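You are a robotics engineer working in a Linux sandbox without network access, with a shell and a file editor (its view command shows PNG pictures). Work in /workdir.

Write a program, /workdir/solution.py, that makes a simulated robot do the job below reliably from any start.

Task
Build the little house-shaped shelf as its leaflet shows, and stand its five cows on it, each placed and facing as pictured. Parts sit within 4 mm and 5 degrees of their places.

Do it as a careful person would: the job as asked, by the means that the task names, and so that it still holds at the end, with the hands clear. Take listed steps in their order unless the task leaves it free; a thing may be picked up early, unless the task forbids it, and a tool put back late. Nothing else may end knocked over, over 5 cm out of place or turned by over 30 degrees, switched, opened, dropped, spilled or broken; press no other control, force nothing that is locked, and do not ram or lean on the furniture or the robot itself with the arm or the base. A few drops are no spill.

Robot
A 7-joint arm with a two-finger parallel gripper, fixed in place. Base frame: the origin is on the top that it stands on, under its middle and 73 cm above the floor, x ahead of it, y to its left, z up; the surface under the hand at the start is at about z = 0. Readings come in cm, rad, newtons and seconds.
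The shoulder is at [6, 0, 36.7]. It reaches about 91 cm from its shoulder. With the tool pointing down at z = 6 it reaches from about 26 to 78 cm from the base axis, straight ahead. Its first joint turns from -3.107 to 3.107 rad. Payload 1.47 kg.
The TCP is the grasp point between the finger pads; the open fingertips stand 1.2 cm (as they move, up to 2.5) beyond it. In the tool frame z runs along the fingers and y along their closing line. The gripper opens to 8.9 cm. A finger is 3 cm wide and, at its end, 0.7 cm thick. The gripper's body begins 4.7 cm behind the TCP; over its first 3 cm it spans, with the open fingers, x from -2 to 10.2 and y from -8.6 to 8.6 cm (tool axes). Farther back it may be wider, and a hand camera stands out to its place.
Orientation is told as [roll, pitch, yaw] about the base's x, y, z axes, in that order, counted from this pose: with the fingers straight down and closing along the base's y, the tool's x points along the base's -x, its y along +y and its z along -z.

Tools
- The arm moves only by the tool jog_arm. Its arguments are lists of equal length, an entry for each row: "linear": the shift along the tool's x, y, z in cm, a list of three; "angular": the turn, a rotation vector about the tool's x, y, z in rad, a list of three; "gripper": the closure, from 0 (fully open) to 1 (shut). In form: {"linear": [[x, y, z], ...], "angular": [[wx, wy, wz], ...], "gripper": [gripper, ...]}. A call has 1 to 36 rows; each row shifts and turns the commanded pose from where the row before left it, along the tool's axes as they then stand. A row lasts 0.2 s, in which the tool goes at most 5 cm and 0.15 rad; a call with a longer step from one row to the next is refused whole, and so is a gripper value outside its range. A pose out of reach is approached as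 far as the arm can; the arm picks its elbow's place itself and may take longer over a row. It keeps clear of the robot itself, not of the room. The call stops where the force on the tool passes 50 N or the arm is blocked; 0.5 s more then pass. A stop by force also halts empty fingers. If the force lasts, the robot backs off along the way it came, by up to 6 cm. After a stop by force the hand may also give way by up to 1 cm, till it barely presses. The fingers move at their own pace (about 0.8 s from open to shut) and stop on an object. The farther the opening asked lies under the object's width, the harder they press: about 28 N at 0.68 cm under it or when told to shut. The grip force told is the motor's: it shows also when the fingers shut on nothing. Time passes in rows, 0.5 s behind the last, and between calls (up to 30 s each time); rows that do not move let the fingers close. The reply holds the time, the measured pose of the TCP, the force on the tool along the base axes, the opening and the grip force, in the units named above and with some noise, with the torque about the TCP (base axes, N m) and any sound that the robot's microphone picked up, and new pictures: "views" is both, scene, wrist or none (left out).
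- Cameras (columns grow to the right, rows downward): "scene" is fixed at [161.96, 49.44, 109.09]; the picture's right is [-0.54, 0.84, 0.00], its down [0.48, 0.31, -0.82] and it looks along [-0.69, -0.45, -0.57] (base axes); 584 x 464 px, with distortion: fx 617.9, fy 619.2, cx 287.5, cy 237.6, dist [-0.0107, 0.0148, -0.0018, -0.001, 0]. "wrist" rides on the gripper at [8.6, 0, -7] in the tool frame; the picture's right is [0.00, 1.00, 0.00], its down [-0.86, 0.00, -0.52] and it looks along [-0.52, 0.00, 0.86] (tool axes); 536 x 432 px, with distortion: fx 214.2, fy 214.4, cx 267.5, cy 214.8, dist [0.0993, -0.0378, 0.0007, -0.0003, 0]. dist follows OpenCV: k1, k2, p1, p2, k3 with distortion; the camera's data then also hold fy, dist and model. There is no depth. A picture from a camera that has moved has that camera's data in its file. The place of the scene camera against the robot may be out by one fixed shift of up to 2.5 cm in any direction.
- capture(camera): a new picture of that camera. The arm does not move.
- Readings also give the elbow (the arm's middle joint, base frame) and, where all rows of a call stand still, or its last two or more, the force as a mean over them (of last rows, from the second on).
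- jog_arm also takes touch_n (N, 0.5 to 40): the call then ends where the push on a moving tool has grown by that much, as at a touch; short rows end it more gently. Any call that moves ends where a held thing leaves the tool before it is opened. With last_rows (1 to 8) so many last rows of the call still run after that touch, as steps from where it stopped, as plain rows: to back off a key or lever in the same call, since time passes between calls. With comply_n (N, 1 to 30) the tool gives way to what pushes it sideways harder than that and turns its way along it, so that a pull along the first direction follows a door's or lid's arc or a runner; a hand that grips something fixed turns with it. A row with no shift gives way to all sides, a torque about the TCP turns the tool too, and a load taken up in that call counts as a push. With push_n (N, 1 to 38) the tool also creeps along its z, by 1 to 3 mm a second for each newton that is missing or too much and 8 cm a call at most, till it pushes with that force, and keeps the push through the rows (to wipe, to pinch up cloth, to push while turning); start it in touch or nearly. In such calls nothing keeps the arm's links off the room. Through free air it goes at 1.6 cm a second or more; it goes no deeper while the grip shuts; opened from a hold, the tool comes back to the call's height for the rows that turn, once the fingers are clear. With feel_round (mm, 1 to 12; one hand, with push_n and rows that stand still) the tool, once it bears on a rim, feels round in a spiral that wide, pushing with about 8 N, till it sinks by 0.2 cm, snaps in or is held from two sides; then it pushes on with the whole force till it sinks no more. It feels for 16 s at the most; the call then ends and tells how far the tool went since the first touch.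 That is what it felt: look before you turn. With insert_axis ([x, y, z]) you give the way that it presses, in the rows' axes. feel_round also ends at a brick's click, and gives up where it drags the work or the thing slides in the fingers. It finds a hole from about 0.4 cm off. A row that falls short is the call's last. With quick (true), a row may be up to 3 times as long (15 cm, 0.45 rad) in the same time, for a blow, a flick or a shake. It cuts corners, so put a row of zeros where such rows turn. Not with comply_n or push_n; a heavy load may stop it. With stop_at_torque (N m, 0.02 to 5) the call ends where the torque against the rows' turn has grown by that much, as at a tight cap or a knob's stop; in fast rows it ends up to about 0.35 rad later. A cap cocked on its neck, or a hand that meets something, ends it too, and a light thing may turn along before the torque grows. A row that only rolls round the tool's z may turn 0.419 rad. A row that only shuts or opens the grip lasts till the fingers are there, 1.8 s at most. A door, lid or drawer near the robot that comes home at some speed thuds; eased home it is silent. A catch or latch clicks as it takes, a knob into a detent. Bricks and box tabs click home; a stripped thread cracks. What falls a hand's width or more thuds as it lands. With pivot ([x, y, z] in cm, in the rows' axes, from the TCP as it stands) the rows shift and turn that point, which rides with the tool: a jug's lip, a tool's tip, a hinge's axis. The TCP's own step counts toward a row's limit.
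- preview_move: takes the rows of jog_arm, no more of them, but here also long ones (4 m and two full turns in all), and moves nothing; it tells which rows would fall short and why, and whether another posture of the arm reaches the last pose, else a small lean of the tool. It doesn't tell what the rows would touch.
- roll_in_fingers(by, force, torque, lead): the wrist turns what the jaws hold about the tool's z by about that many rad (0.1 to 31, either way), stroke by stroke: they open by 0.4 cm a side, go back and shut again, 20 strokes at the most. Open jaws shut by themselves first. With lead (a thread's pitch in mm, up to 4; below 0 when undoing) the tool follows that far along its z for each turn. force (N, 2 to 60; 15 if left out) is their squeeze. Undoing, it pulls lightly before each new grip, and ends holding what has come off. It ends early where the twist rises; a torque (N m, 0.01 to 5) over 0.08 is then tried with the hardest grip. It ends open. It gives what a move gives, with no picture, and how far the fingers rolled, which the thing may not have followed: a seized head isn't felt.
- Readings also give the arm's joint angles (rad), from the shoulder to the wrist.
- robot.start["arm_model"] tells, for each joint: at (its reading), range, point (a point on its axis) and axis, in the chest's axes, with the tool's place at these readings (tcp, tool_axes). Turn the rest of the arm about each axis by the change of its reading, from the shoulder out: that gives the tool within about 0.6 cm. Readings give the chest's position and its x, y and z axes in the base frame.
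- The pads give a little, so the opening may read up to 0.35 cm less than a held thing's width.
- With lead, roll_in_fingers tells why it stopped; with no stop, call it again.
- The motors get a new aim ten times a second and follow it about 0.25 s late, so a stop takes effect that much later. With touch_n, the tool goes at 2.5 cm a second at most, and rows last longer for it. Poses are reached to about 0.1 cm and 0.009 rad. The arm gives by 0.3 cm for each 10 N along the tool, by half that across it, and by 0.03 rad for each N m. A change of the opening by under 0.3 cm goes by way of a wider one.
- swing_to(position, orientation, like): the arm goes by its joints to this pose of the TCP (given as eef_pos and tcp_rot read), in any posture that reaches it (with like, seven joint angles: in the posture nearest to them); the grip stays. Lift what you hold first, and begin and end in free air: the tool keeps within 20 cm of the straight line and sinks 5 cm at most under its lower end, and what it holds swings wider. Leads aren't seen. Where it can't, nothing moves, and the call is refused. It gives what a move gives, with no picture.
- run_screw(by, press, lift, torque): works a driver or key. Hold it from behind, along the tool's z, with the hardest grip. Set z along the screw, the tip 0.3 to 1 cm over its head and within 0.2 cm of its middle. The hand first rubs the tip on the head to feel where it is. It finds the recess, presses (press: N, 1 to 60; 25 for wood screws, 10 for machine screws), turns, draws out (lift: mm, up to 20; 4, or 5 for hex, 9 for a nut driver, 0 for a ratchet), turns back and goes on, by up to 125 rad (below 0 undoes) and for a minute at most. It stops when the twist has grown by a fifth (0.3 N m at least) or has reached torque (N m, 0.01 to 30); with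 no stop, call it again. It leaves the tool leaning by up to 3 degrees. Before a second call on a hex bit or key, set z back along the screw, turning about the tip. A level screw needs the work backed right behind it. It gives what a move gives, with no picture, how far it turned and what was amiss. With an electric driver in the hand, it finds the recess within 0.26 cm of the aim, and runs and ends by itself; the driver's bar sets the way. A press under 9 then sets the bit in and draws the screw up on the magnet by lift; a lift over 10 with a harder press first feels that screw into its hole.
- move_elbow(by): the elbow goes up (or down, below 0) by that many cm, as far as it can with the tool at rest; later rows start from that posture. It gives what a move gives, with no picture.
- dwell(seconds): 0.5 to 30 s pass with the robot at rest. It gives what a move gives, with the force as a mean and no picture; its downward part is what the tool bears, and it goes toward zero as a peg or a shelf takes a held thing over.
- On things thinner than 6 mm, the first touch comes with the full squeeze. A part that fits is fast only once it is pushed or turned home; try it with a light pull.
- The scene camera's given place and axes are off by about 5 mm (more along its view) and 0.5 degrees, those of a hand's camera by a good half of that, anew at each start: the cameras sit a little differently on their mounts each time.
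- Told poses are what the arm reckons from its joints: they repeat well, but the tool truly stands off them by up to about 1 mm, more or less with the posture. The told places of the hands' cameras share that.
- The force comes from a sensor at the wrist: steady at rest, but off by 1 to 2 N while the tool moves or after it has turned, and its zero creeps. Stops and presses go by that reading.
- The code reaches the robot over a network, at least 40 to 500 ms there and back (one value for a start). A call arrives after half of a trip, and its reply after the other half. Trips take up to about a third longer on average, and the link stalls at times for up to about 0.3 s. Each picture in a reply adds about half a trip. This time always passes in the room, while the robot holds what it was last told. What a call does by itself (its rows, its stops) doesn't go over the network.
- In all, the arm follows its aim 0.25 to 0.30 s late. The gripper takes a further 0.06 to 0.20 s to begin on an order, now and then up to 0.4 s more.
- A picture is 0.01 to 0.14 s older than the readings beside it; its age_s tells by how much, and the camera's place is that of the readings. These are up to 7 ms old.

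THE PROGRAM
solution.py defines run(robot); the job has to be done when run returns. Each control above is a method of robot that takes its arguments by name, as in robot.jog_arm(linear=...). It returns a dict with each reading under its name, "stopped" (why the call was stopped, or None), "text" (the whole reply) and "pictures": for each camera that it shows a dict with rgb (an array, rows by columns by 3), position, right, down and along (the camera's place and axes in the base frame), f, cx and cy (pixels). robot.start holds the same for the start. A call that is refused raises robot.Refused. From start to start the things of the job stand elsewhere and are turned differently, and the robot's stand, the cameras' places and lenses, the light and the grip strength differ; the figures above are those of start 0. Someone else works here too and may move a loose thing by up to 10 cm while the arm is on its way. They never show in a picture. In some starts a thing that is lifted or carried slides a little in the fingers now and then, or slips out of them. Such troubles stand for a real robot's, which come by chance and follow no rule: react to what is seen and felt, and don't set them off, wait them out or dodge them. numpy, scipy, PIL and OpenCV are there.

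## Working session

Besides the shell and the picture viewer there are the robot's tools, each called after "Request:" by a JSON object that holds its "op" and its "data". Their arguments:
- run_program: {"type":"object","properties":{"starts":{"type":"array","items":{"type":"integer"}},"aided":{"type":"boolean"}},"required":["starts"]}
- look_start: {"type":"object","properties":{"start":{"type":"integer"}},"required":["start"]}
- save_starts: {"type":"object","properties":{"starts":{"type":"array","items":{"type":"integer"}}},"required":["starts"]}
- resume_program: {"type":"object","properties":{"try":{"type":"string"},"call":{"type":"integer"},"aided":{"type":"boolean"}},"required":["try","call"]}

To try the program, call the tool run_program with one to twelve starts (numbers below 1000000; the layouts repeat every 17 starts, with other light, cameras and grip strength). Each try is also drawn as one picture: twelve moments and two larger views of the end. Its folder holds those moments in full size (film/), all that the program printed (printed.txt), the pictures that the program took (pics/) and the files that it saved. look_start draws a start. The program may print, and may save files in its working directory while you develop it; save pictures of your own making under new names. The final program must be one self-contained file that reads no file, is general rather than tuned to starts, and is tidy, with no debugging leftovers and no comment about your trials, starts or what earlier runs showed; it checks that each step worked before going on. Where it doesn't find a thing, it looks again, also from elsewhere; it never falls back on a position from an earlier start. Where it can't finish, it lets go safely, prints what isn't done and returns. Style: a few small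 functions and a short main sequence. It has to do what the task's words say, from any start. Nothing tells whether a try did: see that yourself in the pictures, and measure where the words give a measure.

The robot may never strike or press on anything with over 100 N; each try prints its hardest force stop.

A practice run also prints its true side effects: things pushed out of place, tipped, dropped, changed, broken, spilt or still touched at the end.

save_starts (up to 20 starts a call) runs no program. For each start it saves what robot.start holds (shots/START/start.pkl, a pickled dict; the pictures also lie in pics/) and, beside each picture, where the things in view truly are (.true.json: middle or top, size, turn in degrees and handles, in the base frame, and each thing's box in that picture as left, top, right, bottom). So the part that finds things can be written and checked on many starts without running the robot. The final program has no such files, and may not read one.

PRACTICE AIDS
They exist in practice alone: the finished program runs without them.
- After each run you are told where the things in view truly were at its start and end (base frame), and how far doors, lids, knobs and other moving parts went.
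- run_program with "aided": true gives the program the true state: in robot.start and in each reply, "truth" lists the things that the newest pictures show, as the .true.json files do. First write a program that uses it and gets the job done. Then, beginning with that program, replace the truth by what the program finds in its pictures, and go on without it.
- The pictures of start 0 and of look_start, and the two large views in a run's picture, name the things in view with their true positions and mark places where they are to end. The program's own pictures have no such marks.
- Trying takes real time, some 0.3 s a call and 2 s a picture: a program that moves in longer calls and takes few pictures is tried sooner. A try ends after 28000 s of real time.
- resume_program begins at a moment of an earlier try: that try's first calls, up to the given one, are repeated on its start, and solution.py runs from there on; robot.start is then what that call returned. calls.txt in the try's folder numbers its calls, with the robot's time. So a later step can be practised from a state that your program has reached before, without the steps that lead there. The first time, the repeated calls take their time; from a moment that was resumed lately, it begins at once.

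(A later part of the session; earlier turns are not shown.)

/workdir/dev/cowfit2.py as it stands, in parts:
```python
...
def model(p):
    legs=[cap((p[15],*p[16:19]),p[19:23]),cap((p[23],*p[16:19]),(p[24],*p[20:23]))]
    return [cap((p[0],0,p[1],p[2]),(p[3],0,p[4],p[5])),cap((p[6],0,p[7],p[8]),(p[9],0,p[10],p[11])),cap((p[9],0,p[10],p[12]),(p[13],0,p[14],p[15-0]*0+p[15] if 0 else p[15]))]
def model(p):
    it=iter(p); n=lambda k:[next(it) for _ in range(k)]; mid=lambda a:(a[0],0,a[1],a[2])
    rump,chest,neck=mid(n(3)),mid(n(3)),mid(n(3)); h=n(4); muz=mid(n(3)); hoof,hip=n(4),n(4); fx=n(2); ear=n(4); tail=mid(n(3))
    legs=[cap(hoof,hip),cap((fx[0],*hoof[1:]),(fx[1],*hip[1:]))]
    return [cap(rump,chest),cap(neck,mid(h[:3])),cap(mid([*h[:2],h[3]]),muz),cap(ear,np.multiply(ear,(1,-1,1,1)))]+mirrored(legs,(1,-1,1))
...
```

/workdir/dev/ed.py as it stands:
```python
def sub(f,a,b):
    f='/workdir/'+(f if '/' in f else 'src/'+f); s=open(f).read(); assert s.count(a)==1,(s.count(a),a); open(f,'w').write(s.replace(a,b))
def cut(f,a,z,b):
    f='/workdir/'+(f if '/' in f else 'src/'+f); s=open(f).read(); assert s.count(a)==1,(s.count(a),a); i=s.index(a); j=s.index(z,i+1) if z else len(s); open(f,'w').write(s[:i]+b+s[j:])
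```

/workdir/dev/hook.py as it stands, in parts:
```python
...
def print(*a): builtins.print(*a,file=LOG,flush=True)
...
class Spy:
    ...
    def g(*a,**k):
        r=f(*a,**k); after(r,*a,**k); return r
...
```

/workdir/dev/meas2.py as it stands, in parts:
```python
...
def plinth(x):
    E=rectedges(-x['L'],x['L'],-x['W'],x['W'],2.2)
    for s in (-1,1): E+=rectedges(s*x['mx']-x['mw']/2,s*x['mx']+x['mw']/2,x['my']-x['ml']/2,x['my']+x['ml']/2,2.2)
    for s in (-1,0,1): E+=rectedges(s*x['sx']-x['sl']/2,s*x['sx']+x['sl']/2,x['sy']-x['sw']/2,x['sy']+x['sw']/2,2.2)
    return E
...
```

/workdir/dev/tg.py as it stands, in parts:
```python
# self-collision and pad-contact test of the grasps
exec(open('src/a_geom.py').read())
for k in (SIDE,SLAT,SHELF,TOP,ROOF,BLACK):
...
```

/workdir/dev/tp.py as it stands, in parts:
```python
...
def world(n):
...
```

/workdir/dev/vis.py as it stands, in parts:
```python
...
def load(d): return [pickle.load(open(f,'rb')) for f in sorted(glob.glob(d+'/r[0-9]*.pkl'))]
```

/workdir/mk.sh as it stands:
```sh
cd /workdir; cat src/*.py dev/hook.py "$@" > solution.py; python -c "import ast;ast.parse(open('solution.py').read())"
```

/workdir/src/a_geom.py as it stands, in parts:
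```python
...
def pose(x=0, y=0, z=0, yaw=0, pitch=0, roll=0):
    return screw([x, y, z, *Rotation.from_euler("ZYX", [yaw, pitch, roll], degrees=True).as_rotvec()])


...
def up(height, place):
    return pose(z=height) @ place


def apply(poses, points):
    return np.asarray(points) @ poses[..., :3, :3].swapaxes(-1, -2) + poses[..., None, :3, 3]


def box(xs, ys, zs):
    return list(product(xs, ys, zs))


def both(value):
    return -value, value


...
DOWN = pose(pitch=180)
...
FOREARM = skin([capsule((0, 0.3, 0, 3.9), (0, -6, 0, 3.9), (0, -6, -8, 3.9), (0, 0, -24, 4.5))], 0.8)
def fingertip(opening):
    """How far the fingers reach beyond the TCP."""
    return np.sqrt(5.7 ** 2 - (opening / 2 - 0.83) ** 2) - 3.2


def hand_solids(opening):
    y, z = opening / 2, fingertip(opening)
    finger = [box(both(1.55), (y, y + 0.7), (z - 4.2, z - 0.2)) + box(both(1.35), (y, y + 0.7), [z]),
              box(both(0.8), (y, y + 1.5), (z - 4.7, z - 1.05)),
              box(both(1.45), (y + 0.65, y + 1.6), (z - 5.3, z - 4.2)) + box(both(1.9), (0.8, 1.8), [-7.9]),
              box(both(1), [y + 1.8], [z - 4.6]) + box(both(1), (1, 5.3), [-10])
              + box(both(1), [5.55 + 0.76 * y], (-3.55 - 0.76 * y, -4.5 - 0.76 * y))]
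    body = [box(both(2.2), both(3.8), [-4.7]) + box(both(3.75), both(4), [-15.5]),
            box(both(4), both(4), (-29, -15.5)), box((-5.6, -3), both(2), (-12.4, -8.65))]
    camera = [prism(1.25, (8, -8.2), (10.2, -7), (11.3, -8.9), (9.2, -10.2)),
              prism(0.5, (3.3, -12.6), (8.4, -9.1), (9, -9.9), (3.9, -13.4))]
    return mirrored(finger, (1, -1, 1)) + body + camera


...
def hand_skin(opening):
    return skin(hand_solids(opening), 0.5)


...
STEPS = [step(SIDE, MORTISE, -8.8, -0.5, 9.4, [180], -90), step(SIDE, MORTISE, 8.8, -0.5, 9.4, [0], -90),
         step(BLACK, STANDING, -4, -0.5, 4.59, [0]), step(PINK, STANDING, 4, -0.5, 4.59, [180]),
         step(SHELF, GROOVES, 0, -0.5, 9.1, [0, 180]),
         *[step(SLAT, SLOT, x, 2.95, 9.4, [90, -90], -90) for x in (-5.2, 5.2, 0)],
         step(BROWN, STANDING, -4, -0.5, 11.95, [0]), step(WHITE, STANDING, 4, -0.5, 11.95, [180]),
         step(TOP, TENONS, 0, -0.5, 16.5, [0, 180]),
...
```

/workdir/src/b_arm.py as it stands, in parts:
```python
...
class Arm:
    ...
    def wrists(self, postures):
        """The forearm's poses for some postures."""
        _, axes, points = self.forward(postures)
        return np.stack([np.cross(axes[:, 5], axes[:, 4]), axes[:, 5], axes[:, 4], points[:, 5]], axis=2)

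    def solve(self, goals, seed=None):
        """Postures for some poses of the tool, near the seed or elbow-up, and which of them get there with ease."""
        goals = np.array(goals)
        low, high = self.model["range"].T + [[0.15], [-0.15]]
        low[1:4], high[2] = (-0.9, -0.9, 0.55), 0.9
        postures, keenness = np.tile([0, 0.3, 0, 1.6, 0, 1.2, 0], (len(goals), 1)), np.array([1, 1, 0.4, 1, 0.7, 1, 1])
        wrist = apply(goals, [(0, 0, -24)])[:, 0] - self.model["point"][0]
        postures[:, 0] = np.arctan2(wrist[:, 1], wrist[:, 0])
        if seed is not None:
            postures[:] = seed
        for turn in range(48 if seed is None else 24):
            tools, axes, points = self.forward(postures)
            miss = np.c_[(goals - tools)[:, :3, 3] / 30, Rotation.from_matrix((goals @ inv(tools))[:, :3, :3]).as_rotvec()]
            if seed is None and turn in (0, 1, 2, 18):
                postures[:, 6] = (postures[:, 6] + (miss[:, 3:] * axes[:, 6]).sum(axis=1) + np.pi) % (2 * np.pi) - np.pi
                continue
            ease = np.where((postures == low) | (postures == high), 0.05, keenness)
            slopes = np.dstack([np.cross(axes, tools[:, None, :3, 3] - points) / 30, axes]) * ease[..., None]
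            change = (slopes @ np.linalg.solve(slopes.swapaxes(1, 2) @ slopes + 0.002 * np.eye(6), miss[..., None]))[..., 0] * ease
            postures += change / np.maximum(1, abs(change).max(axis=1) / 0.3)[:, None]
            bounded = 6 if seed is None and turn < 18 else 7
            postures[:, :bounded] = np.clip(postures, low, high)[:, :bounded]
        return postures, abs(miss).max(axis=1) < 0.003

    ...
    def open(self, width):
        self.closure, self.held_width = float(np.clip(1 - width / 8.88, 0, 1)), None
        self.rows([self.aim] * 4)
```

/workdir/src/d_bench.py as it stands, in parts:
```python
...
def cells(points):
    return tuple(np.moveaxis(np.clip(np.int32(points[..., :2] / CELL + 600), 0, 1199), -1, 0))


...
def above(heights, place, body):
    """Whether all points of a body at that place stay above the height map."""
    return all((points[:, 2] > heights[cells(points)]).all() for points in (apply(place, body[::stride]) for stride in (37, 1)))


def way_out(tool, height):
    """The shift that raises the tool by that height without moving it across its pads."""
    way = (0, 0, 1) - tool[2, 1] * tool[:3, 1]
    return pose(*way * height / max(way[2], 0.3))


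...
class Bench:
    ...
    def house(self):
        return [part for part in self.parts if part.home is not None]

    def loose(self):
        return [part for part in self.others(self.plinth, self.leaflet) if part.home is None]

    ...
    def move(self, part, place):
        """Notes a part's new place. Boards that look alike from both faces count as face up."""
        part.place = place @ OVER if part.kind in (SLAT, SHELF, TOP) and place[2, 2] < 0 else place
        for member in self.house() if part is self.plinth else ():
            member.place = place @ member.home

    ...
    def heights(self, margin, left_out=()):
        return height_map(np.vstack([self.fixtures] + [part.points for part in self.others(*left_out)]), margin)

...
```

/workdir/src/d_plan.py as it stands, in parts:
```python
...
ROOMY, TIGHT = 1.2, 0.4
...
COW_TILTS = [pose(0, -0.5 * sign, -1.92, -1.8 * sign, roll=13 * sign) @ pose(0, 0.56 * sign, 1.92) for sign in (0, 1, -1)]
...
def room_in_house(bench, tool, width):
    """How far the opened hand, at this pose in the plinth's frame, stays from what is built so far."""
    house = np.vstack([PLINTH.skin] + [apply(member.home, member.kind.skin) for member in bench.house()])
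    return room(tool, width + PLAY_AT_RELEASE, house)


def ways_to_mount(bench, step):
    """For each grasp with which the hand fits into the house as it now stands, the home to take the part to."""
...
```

View /workdir/v/a.png

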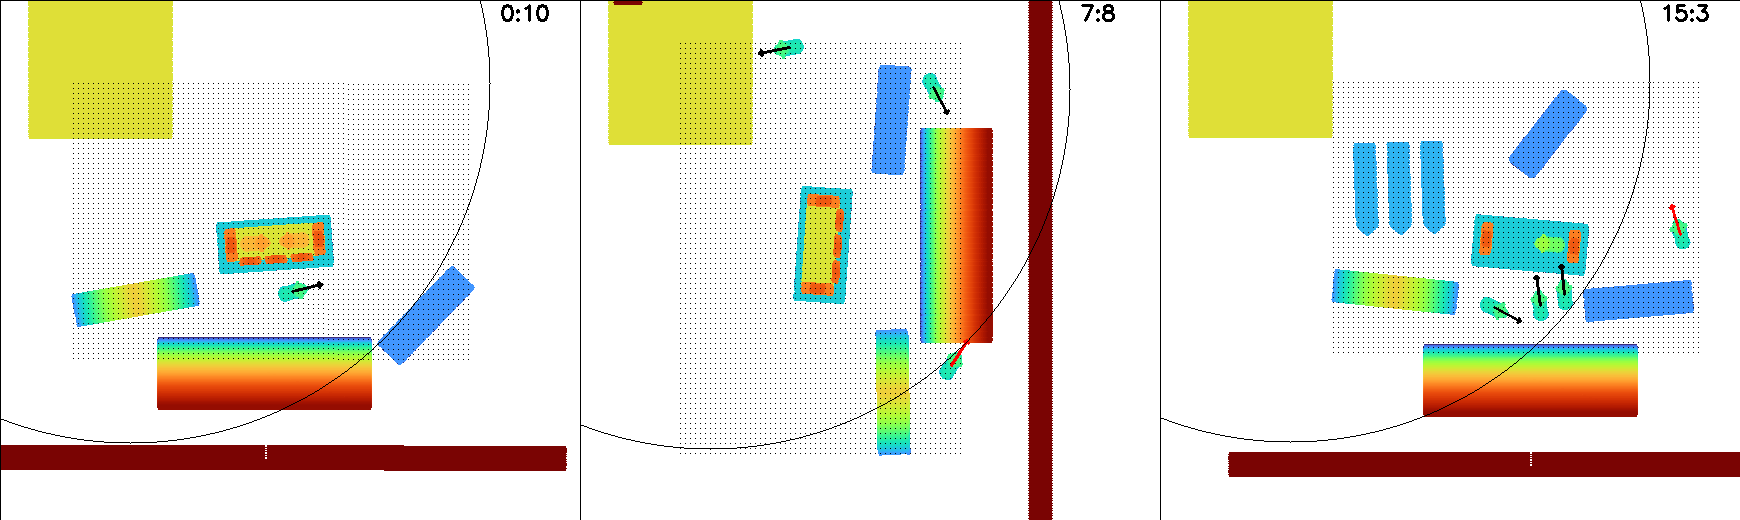

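```bash
cd /workdir && cat > dev/why2.py <<'EOF'
import sys; A=sys.argv[1:]; __name__='x'
exec(open('dev/tp.py').read()); np.set_printoptions(suppress=True,precision=2,linewidth=200)
def reasons(b,tools,ops,H):
    tools=np.array(tools); P,R=b.arm.solve(tools); R2=b.arm.solve(up(4,tools),P)[1]
    return [''.join(c*(not ok) for c,ok in zip('zhwIUfc',(t[2,2]<.2,above(H,t,hand_skin(o)),above(H,way_out(t,4)@t,hand_skin(o)[::3]),r,r2,above(H,w,FOREARM),t[2,0]>-.45))) for t,o,r,r2,w in zip(tools,ops,R,R2,b.arm.wrists(P))],P
for a in A:
    n,k=map(int,a.split(':')); b=world(n)
    for s in STEPS[:k]:
        p=[p for p in b.loose() if p.kind is s.kind][0]; p.home=s.homes[0]; p.place=b.plinth.place@p.home
    s=STEPS[k]; p=[p for p in b.loose() if p.kind is s.kind][0]
    if not ways_to_mount(b,s):
        W=[(i,j,room_in_house(b,h@g.tool,g.width),b.plinth.place@h@g.tool) for (i,g),(j,h) in product(enumerate(s.kind.firm),enumerate(s.homes[0]@COW_TILTS))]
        W=[w for w in W if w[2]>0.1]; r,P=reasons(b,[w[3] for w in W],[6]*len(W),b.heights(1,[b.plinth,*b.house()]))
        for w,x,q in zip(W,r,P): print(w[:2],round(w[2],2),x,q)
    else:
        G=s.kind.grasps; r,P=reasons(b,[p.place@g.tool for g in G],[g.width+1.2 for g in G],b.heights(TIGHT,b.loose()))
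        print(a,[(i,x,round((p.place@G[i].tool)[2,0],2)) for i,x in enumerate(r) if 'I' not in x and len(x)<3])
EOF
python dev/why2.py 0:10 7:8 15:3 | sed 's/np.float64//g' | cut -c1-900
```

```text
0:10 [(88, 'h', (-0.0)), (92, 'h', (-0.42)), (94, 'h', (-0.0)), (98, 'h', (-0.42)), (100, 'h', (-0.0)), (104, 'hw', (-0.42)), (110, 'h', (-0.42)), (112, 'hw', (-0.0)), (118, 'h', (-0.0)), (122, 'h', (0.42)), (124, 'h', (-0.0)), (128, 'h', (0.42)), (130, 'h', (-0.0)), (134, 'h', (0.42)), (140, 'h', (0.42)), (142, 'h', (-0.0)), (148, 'h', (-0.0)), (150, 'h', (0.4)), (152, 'h', (-0.4)), (154, 'h', (-0.0)), (156, 'h', (0.4)), (158, 'h', (-0.4)), (160, 'h', (-0.0)), (162, 'h', (0.4)), (164, 'hw', (-0.4)), (166, 'h', (-0.0)), (170, 'h', (-0.4)), (172, 'hw', (-0.0)), (174, 'h', (0.4)), (176, 'hw', (-0.4)), (178, 'h', (-0.0)), (180, 'h', (-0.4)), (182, 'h', (0.4)), (184, 'h', (-0.0)), (186, 'h', (-0.4)), (188, 'h', (0.4)), (190, 'h', (-0.0)), (192, 'h', (-0.4)), (194, 'h', (0.4)), (196, 'h', (-0.0)), (200, 'h', (0.4)), (202, 'h', (-0.0)), (204, 'h', (-0.4)), (206, 'h', (0.4)), (208, 'h', (-0.0))
(4, 1) 0.29 U [-1.93  0.25  0.82  2.49  0.34  0.81 -2.9 ]
(5, 1) 0.42 U [-1.94  0.25  0.82  2.49  0.34  0.81 -2.9 ]
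(8, 1) 0.43  [-1.88  0.31  0.74  2.41  0.31  0.91 -2.9 ]
15:3 [(340, 'hw', (0.75)), (342, 'h', (0.75)), (343, 'hc', (-0.75))]
```

```bash
cd /workdir && python - <<'EOF'
import pickle,json,glob,numpy as np
L=pickle.load(open('dev/layouts.pkl','rb'))
for n in range(17):
    print(n,[(t['name'][:9],t['centre'][:2],t['yaw']) for t in L[n] if np.hypot(t['centre'][0]-6,t['centre'][1])>73 and 'leaf' not in t['name']])
print(glob.glob('shots/*'))
for f in glob.glob('shots/15/pics/*.true.json'):
    d=json.load(open(f)); print([t for t in (d if isinstance(d,list) else d['things']) if 'pink' in t['name']])
EOF
```

```text
0 [('slotted t', [65.2, -46.3], 46.0)]
1 []
2 [('slotted t', [73.0, -38.7], 133.0)]
3 [('grooved s', [77.6, -17.1], 103.0), ('slotted t', [74.9, -36.4], -180.0), ('little pi', [70.6, -45.5], -150.0)]
4 [('grooved s', [81.9, -17.7], 84.0), ('slotted t', [78.0, -34.3], 177.0)]
5 []
6 [('little bl', [63.9, -55.3], -4.0)]
7 [('little br', [54.2, -55.2], 57.0)]
8 [('slotted t', [64.6, -45.0], 1.0)]
9 [('gable roo', [42.9, -72.6], 105.0)]
10 [('slotted t', [72.8, -35.1], -171.0), ('little pi', [67.8, -49.4], 120.0)]
11 [('gable roo', [66.2, 45.5], -3.0)]
12 [('grooved s', [81.8, -22.3], 90.0), ('slotted t', [76.2, -40.5], 154.0)]
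13 [('gable roo', [78.0, -16.1], 129.0)]
14 []
15 [('grooved s', [82.3, -16.8], 60.0), ('slotted t', [75.7, -43.6], -175.0), ('little pi', [84.1, -30.3], 107.0), ('pine batt', [78.5, -14.4], 150.0)]
16 [('slotted t', [75.9, -33.5], 173.0), ('little bl', [69.8, -42.6], 110.0)]
['shots/3', 'shots/100012', 'shots/555555', 'shots/8', 'shots/5', 'shots/17', 'shots/9', 'shots/2', 'shots/11', 'shots/13', 'shots/6', 'shots/14', 'shots/29', 'shots/49', 'shots/7', 'shots/0', 'shots/10', 'shots/18', 'shots/15', 'shots/32', 'shots/12', 'shots/16', 'shots/4', 'shots/1']
[{'name': 'little pink cow', 'centre': [84.1, -30.3, 2.4], 'size': [5.3, 2.9, 4.8], 'yaw': 107.0, 'tilt': 0, 'foot_top_z': [0.0, 4.8], 'box': [306, 359, 323, 379]}]
[{'name': 'little pink cow', 'centre': [84.1, -30.3, 2.4], 'size': [5.3, 2.9, 4.8], 'yaw': 107.0, 'tilt': 0, 'foot_top_z': [0.0, 4.8], 'box': [147, 356, 173, 378]}]
```

```bash
cd /workdir && cat > /tmp/t.py <<'EOF'
import sys; A=[]; __name__='x'; sys.argv=sys.argv[:1]
exec(open('dev/why2.py').read())
b=world(15); p=b.parts[11]; G=p.kind.grasps
print(b.arm.model['range'].T, b.arm.model['point'])
H=b.heights(TIGHT,b.loose())
for i in range(330,352):
    g=G[i]; t=p.place@g.tool; r,P=reasons(b,[t],[g.width+1.2],H); h=apply(t,hand_skin(g.width+1.2))
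    print(i,g.width,round(g.doubt,2),r,'minz %.2f'%h[:,2].min(),hand_skin(g.width+1.2)[h[:,2].argmin()],t[:3,2],P[0])
EOF
python /tmp/t.py | cut -c1-170; ls runs | grep -e 'start15$' -e 'start32$'
```

```text
[[-3.05 -2.02 -3.05 -0.05 -3.05 -1.66 -3.05]
 [ 3.05  2.06  3.05  3.16  3.05  3.11  3.05]] [[  5.99   0.01  36.7 ]
 [  5.99   0.01  36.7 ]
 [  5.98   0.13  66.  ]
 [  6.24  -5.11  66.03]
 [  7.95 -39.17  57.66]
 [  7.95 -39.17  57.66]
 [  8.33 -46.76  47.96]]
330 5.3 1.06 ['hIUc'] minz -0.27 [10.2   1.25 -7.  ] [-0.67 -0.4  -0.63] [-0.05  1.53 -0.61  0.55 -0.    1.36 -1.1 ]
331 5.3 1.06 ['IU'] minz 0.11 [-1.55 -3.95  1.76] [-0.67 -0.4  -0.63] [-0.05  1.53 -0.61  0.55 -0.    1.36  2.04]
332 5.3 1.06 ['hIU'] minz -0.03 [-1.55  3.95  1.76] [ 0.59  0.64 -0.49] [-0.8   1.71  0.9   0.55  0.19  0.89 -1.58]
333 5.3 1.06 ['hIUc'] minz -2.55 [11.3  -1.25 -8.9 ] [ 0.59  0.64 -0.49] [-0.8   1.71  0.9   0.55  0.19  0.89  1.57]
334 5.3 1.06 ['IU'] minz 0.99 [-1.55  3.95  1.76] [ 0.59  0.64 -0.49] [-0.79  1.7   0.9   0.55  0.19  0.89 -1.56]
335 5.3 1.06 ['hIUc'] minz -1.54 [11.3  -1.25 -8.9 ] [ 0.59  0.64 -0.49] [-0.79  1.69  0.9   0.55  0.19  0.89  1.58]
336 5.3 1.06 ['hIUc'] minz -1.54 [11.3   1.25 -8.9 ] [-0.85  0.2  -0.49] [-0.29  1.43 -0.14  0.55 -0.    1.65 -0.4 ]
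337 5.3 1.06 ['IU'] minz 0.99 [-1.55 -3.95  1.76] [-0.85  0.2  -0.49] [-0.29  1.43 -0.14  0.55 -0.    1.65  2.74]
338 5.3 1.06 ['hIUc'] minz -2.55 [11.3   1.25 -8.9 ] [-0.85  0.2  -0.49] [-0.29  1.44 -0.14  0.55 -0.    1.63 -0.4 ]
339 5.3 1.06 ['hIU'] minz -0.03 [-1.55 -3.95  1.76] [-0.85  0.2  -0.49] [-0.29  1.44 -0.14  0.55 -0.    1.63  2.74]
340 5.3 1.06 [''] minz 0.11 [-1.55  3.95  1.76] [ 0.77  0.05 -0.63] [-0.55  1.55  0.43  0.72  0.69  0.21 -1.12]
341 5.3 1.06 ['hc'] minz -0.27 [10.2  -1.25 -7.  ] [ 0.77  0.05 -0.63] [-0.55  1.55  0.43  0.72  0.69  0.21  2.02]
342 5.3 1.06 [''] minz 1.01 [-1.55  3.95  1.76] [ 0.77  0.05 -0.63] [-0.53  1.58  0.39  0.64  0.66  0.26 -1.05]
343 5.3 1.06 ['c'] minz 0.63 [10.2  -1.25 -7.  ] [ 0.77  0.05 -0.63] [-0.52  1.58  0.39  0.64  0.66  0.26  2.1 ]
344 2 0.4 ['zhwIUf'] minz -28.61 [ -4.  -4. -29.] [-0.  0.  1.] [-0.44  1.91  0.17  0.55  2.9   2.01 -0.96]
345 2 0.4 ['zhwIUf'] minz -28.61 [ -4.  -4. -29.] [-0.1   0.33  0.94] [-0.45  1.91 -0.16  0.55  2.9   2.12 -1.14]
346 2 0.4 ['zhwIUf'] minz -28.61 [  4.  -4. -29.] [ 0.1  -0.33  0.94] [-0.31  1.91  0.09  0.55 -2.9   1.85 -0.75]
347 2 0.4 ['zhwIUf'] minz -29.71 [ -4.  -4. -29.] [-0.  0.  1.] [-0.45  1.91  0.17  0.55  2.9   2.   -0.95]
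348 2 0.4 ['zhwIUf'] minz -29.71 [ -4.  -4. -29.] [-0.1   0.33  0.94] [-0.45  1.91 -0.16  0.55  2.9   2.11 -1.14]
349 2 0.4 ['zhwIUf'] minz -29.71 [  4.  -4. -29.] [ 0.1  -0.33  0.94] [-0.32  1.91  0.08  0.55 -2.9   1.84 -0.74]
350 2 0.4 ['zhwIUf'] minz -28.61 [ -4.  -4. -29.] [-0. -0.  1.] [-0.31  1.91 -0.17  0.55 -2.9   2.01  2.31]
351 2 0.4 ['zhwIUf'] minz -28.61 [  4.  -4. -29.] [-0.1   0.33  0.94] [-0.46  1.91 -0.12  0.55  2.84  2.12  1.99]
008_start15
015_start15
```

```bash
cd /workdir && cat > /tmp/t.py <<'EOF'
import sys; A=[]; __name__='x'; sys.argv=sys.argv[:1]
exec(open('dev/why2.py').read())
b=world(7)
for s in STEPS[:8]:
    p=[p for p in b.loose() if p.kind is s.kind][0]; p.home=s.homes[0]; p.place=b.plinth.place@p.home
P0=b.plinth.place; s=STEPS[8]
for yaw in range(-24,25,4):
    b.move(b.plinth,P0@pose(yaw=yaw)); W=ways_to_mount(b,s)
    print(yaw,[s.kind.firm.index(g) for g in W],b.arm.solve([b.plinth.place@s.homes[0]@COW_TILTS[1]@s.kind.firm[4].tool])[0][0])
EOF
python /tmp/t.py; cd dev; cat > p.py <<'EOF'
from ed import *
sub('a_geom.py',"box(both(4), both(4), (-29, -15.5))","box(both(4), both(4), (-24, -15.5))")
sub('b_arm.py','''        low, high = self.model["range"].T + [[0.15], [-0.15]]
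''','''        low, high = self.model["range"].T + [[0.1], [-0.1]]
''')
EOF
python p.py; cd ..; python /tmp/t.py;  python dev/why2.py 15:3| sed 's/np.float64//g'
```

```text
-24 [8, 5, 4] [-1.1   0.11  0.04  2.58  0.85  0.71 -2.89]
-20 [8, 5, 4] [-1.24  0.12  0.17  2.56  0.78  0.73 -2.9 ]
-16 [8, 5, 4] [-1.49  0.14  0.41  2.55  0.69  0.74 -2.9 ]
-12 [8, 5, 4] [-1.66  0.17  0.57  2.54  0.6   0.75 -2.9 ]
-8 [8, 5, 4] [-1.78  0.19  0.68  2.52  0.51  0.77 -2.9 ]
-4 [8] [-1.86  0.22  0.76  2.5   0.42  0.79 -2.9 ]
0 [] [-1.93  0.25  0.82  2.49  0.34  0.81 -2.9 ]
4 [] [-1.98  0.29  0.86  2.47  0.26  0.83 -2.9 ]
8 [] [-2.02  0.32  0.9   2.45  0.18  0.86 -2.9 ]
12 [] [-0.22  0.35 -0.9   2.38  0.7   1.09  2.9 ]
16 [] [-0.35  0.32 -0.76  2.37  0.62  1.08  2.9 ]
20 [] [-0.49  0.29 -0.61  2.35  0.53  1.07  2.9 ]
24 [8] [-0.64  0.28 -0.46  2.34  0.45  1.06  2.9 ]
-24 [8, 5, 4] [-1.1   0.11  0.04  2.58  0.85  0.71 -2.89]
-20 [8, 5, 4] [-1.11  0.12  0.04  2.56  0.79  0.74 -2.92]
-16 [8, 5, 4] [-1.12  0.13  0.04  2.55  0.74  0.77 -2.95]
-12 [8, 5, 4] [-1.31  0.15  0.22  2.53  0.66  0.78 -2.95]
-8 [8, 5, 4] [-1.51  0.17  0.42  2.52  0.58  0.8  -2.95]
-4 [8, 5, 4] [-1.66  0.19  0.55  2.5   0.49  0.81 -2.95]
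0 [8, 5, 4] [-1.77  0.22  0.66  2.48  0.41  0.83 -2.95]
4 [8] [-1.85  0.25  0.73  2.46  0.32  0.84 -2.95]
8 [8] [-1.91  0.28  0.8   2.44  0.24  0.87 -2.95]
12 [] [-0.37  0.29 -0.74  2.39  0.64  1.05  2.95]
16 [] [-0.52  0.27 -0.58  2.37  0.55  1.04  2.95]
20 [8] [-0.69  0.26 -0.41  2.36  0.47  1.04  2.95]
24 [8, 5, 4] [-0.86  0.26 -0.24  2.35  0.39  1.03  2.95]
15:3 [(340, 'hw', (0.75)), (342, 'h', (0.75)), (343, 'hc', (-0.75))]
```

```bash
cd /workdir && sed -i 's/low\[1:4\], high\[2\] = (-0.9, -0.9, 0.55), 0.9/low[1:4], high[2] = (-0.9, -1.15, 0.55), 1.15/' src/b_arm.py && python /tmp/t.py | sed -n 7,12p; cat > /tmp/t2.py <<'EOF'
import sys; A=[]; __name__='x'; sys.argv=sys.argv[:1]
exec(open('dev/why2.py').read())
b=world(15)
for s in STEPS[:3]:
    p=[p for p in b.loose() if p.kind is s.kind][0]; p.home=s.homes[0]; p.place=b.plinth.place@p.home
p=b.parts[11]; G=p.kind.grasps
H=b.heights(TIGHT,b.loose())
for i in (340,342):
    g=G[i]; t=p.place@g.tool; S=hand_skin(g.width+1.2); h=apply(t,S); d=H[cells(h)]-h[:,2]; k=d.argmax(); print(i,d[k],S[k],h[k])
for skew in (15,23,30,38):
  o=[]
  for angle in range(35,71,5):
    r=[]
    for side in (1,-1):
        g=pose(0.1, 0, 0.47, pitch=-13) @ pose(yaw=90-skew, pitch=angle)@ pose(side * (1.55 - .95), 0, fingertip(5.3) - .95, 0) @ DOWN
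        r+=reasons(b,[p.place@g],[6.5],H)[0]
    o.append((angle,r))
  print(skew,o)
EOF
python /tmp/t2.py; grep '^PLAN\|^Setb' runs/015_start15/log.txt | cut -c1-70 | head -20
```

```text
0 [8, 5, 4] [-1.77  0.22  0.66  2.48  0.41  0.83 -2.95]
4 [8, 5, 4] [-1.85  0.25  0.73  2.46  0.32  0.84 -2.95]
8 [8, 5, 4] [-1.91  0.28  0.8   2.44  0.24  0.87 -2.95]
12 [8] [-0.37  0.29 -0.74  2.39  0.64  1.05  2.95]
16 [8] [-0.52  0.27 -0.58  2.37  0.55  1.04  2.95]
20 [8, 5, 4] [-0.69  0.26 -0.41  2.36  0.47  1.04  2.95]
340 5.294739147415381 [ -4.     4.   -21.17] [ 63.4  -34.05  12.74]
342 3.5890973405299533 [ -4.     3.33 -22.23] [ 63.4  -33.73  14.44]
15 [(35, ['IUf', 'IUf']), (40, ['IUf', 'IUf']), (45, ['If', 'IUf']), (50, ['hIf', 'hIf']), (55, ['hwf', 'hIf']), (60, ['hwf', 'hwf']), (65, ['hwf', 'hwf']), (70, ['hwf', 'hwf'])]
23 [(35, ['IUf', 'IUf']), (40, ['IUf', 'IUf']), (45, ['If', 'If']), (50, ['hf', 'hIf']), (55, ['hw', 'h']), (60, ['hw', 'hw']), (65, ['hw', 'hw']), (70, ['hwIf', 'hw'])]
30 [(35, ['IUf', 'IUf']), (40, ['If', 'IUf']), (45, ['f', 'If']), (50, ['h', 'hf']), (55, ['hw', 'h']), (60, ['hw', 'hw']), (65, ['hw', 'hw']), (70, ['hwf', 'hwf'])]
38 [(35, ['IUf', 'IUf']), (40, ['If', 'IUf']), (45, ['f', 'If']), (50, ['', 'f']), (55, ['', '']), (60, ['', '']), (65, ['', '']), (70, ['', ''])]
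PLAN#21 side board : 6 g0 home
PLAN#47 side board : 5 g99 park(74 -12 2)
PLAN#64 side board : 5 g2 park(46 -1 1)
PLAN#83 side board : 5 g0 home
PLAN#110 black cow : 14 g4 home
PLAN#137 pink cow : 11 DRAG park(77 -27 2)
Setback: the pink cow is not where it was
PLAN#159 pink cow : 11 DRAG park(77 -27 2)
PLAN#183 pink cow : 11 g4 home
PLAN#212 shelf board : 4 g1 home
PLAN#238 slat : 2 g0 park(50 -13 0)
PLAN#257 slat : 7 g3 home
PLAN#290 slat : 8 g0 home
PLAN#321 slat : 9 g2 home
PLAN#363 brown cow : 12 g4 home
PLAN#391 white cow : 13 g14 park(22 -46 2)
PLAN#407 white cow : 13 g5 home
PLAN#432 top board : 3 g0 home
Setback: the top board does not go in
PLAN#650 top board : 3 g1 home
```

```bash
cd /workdir && sh mk.sh
```

```text
(no output)
```

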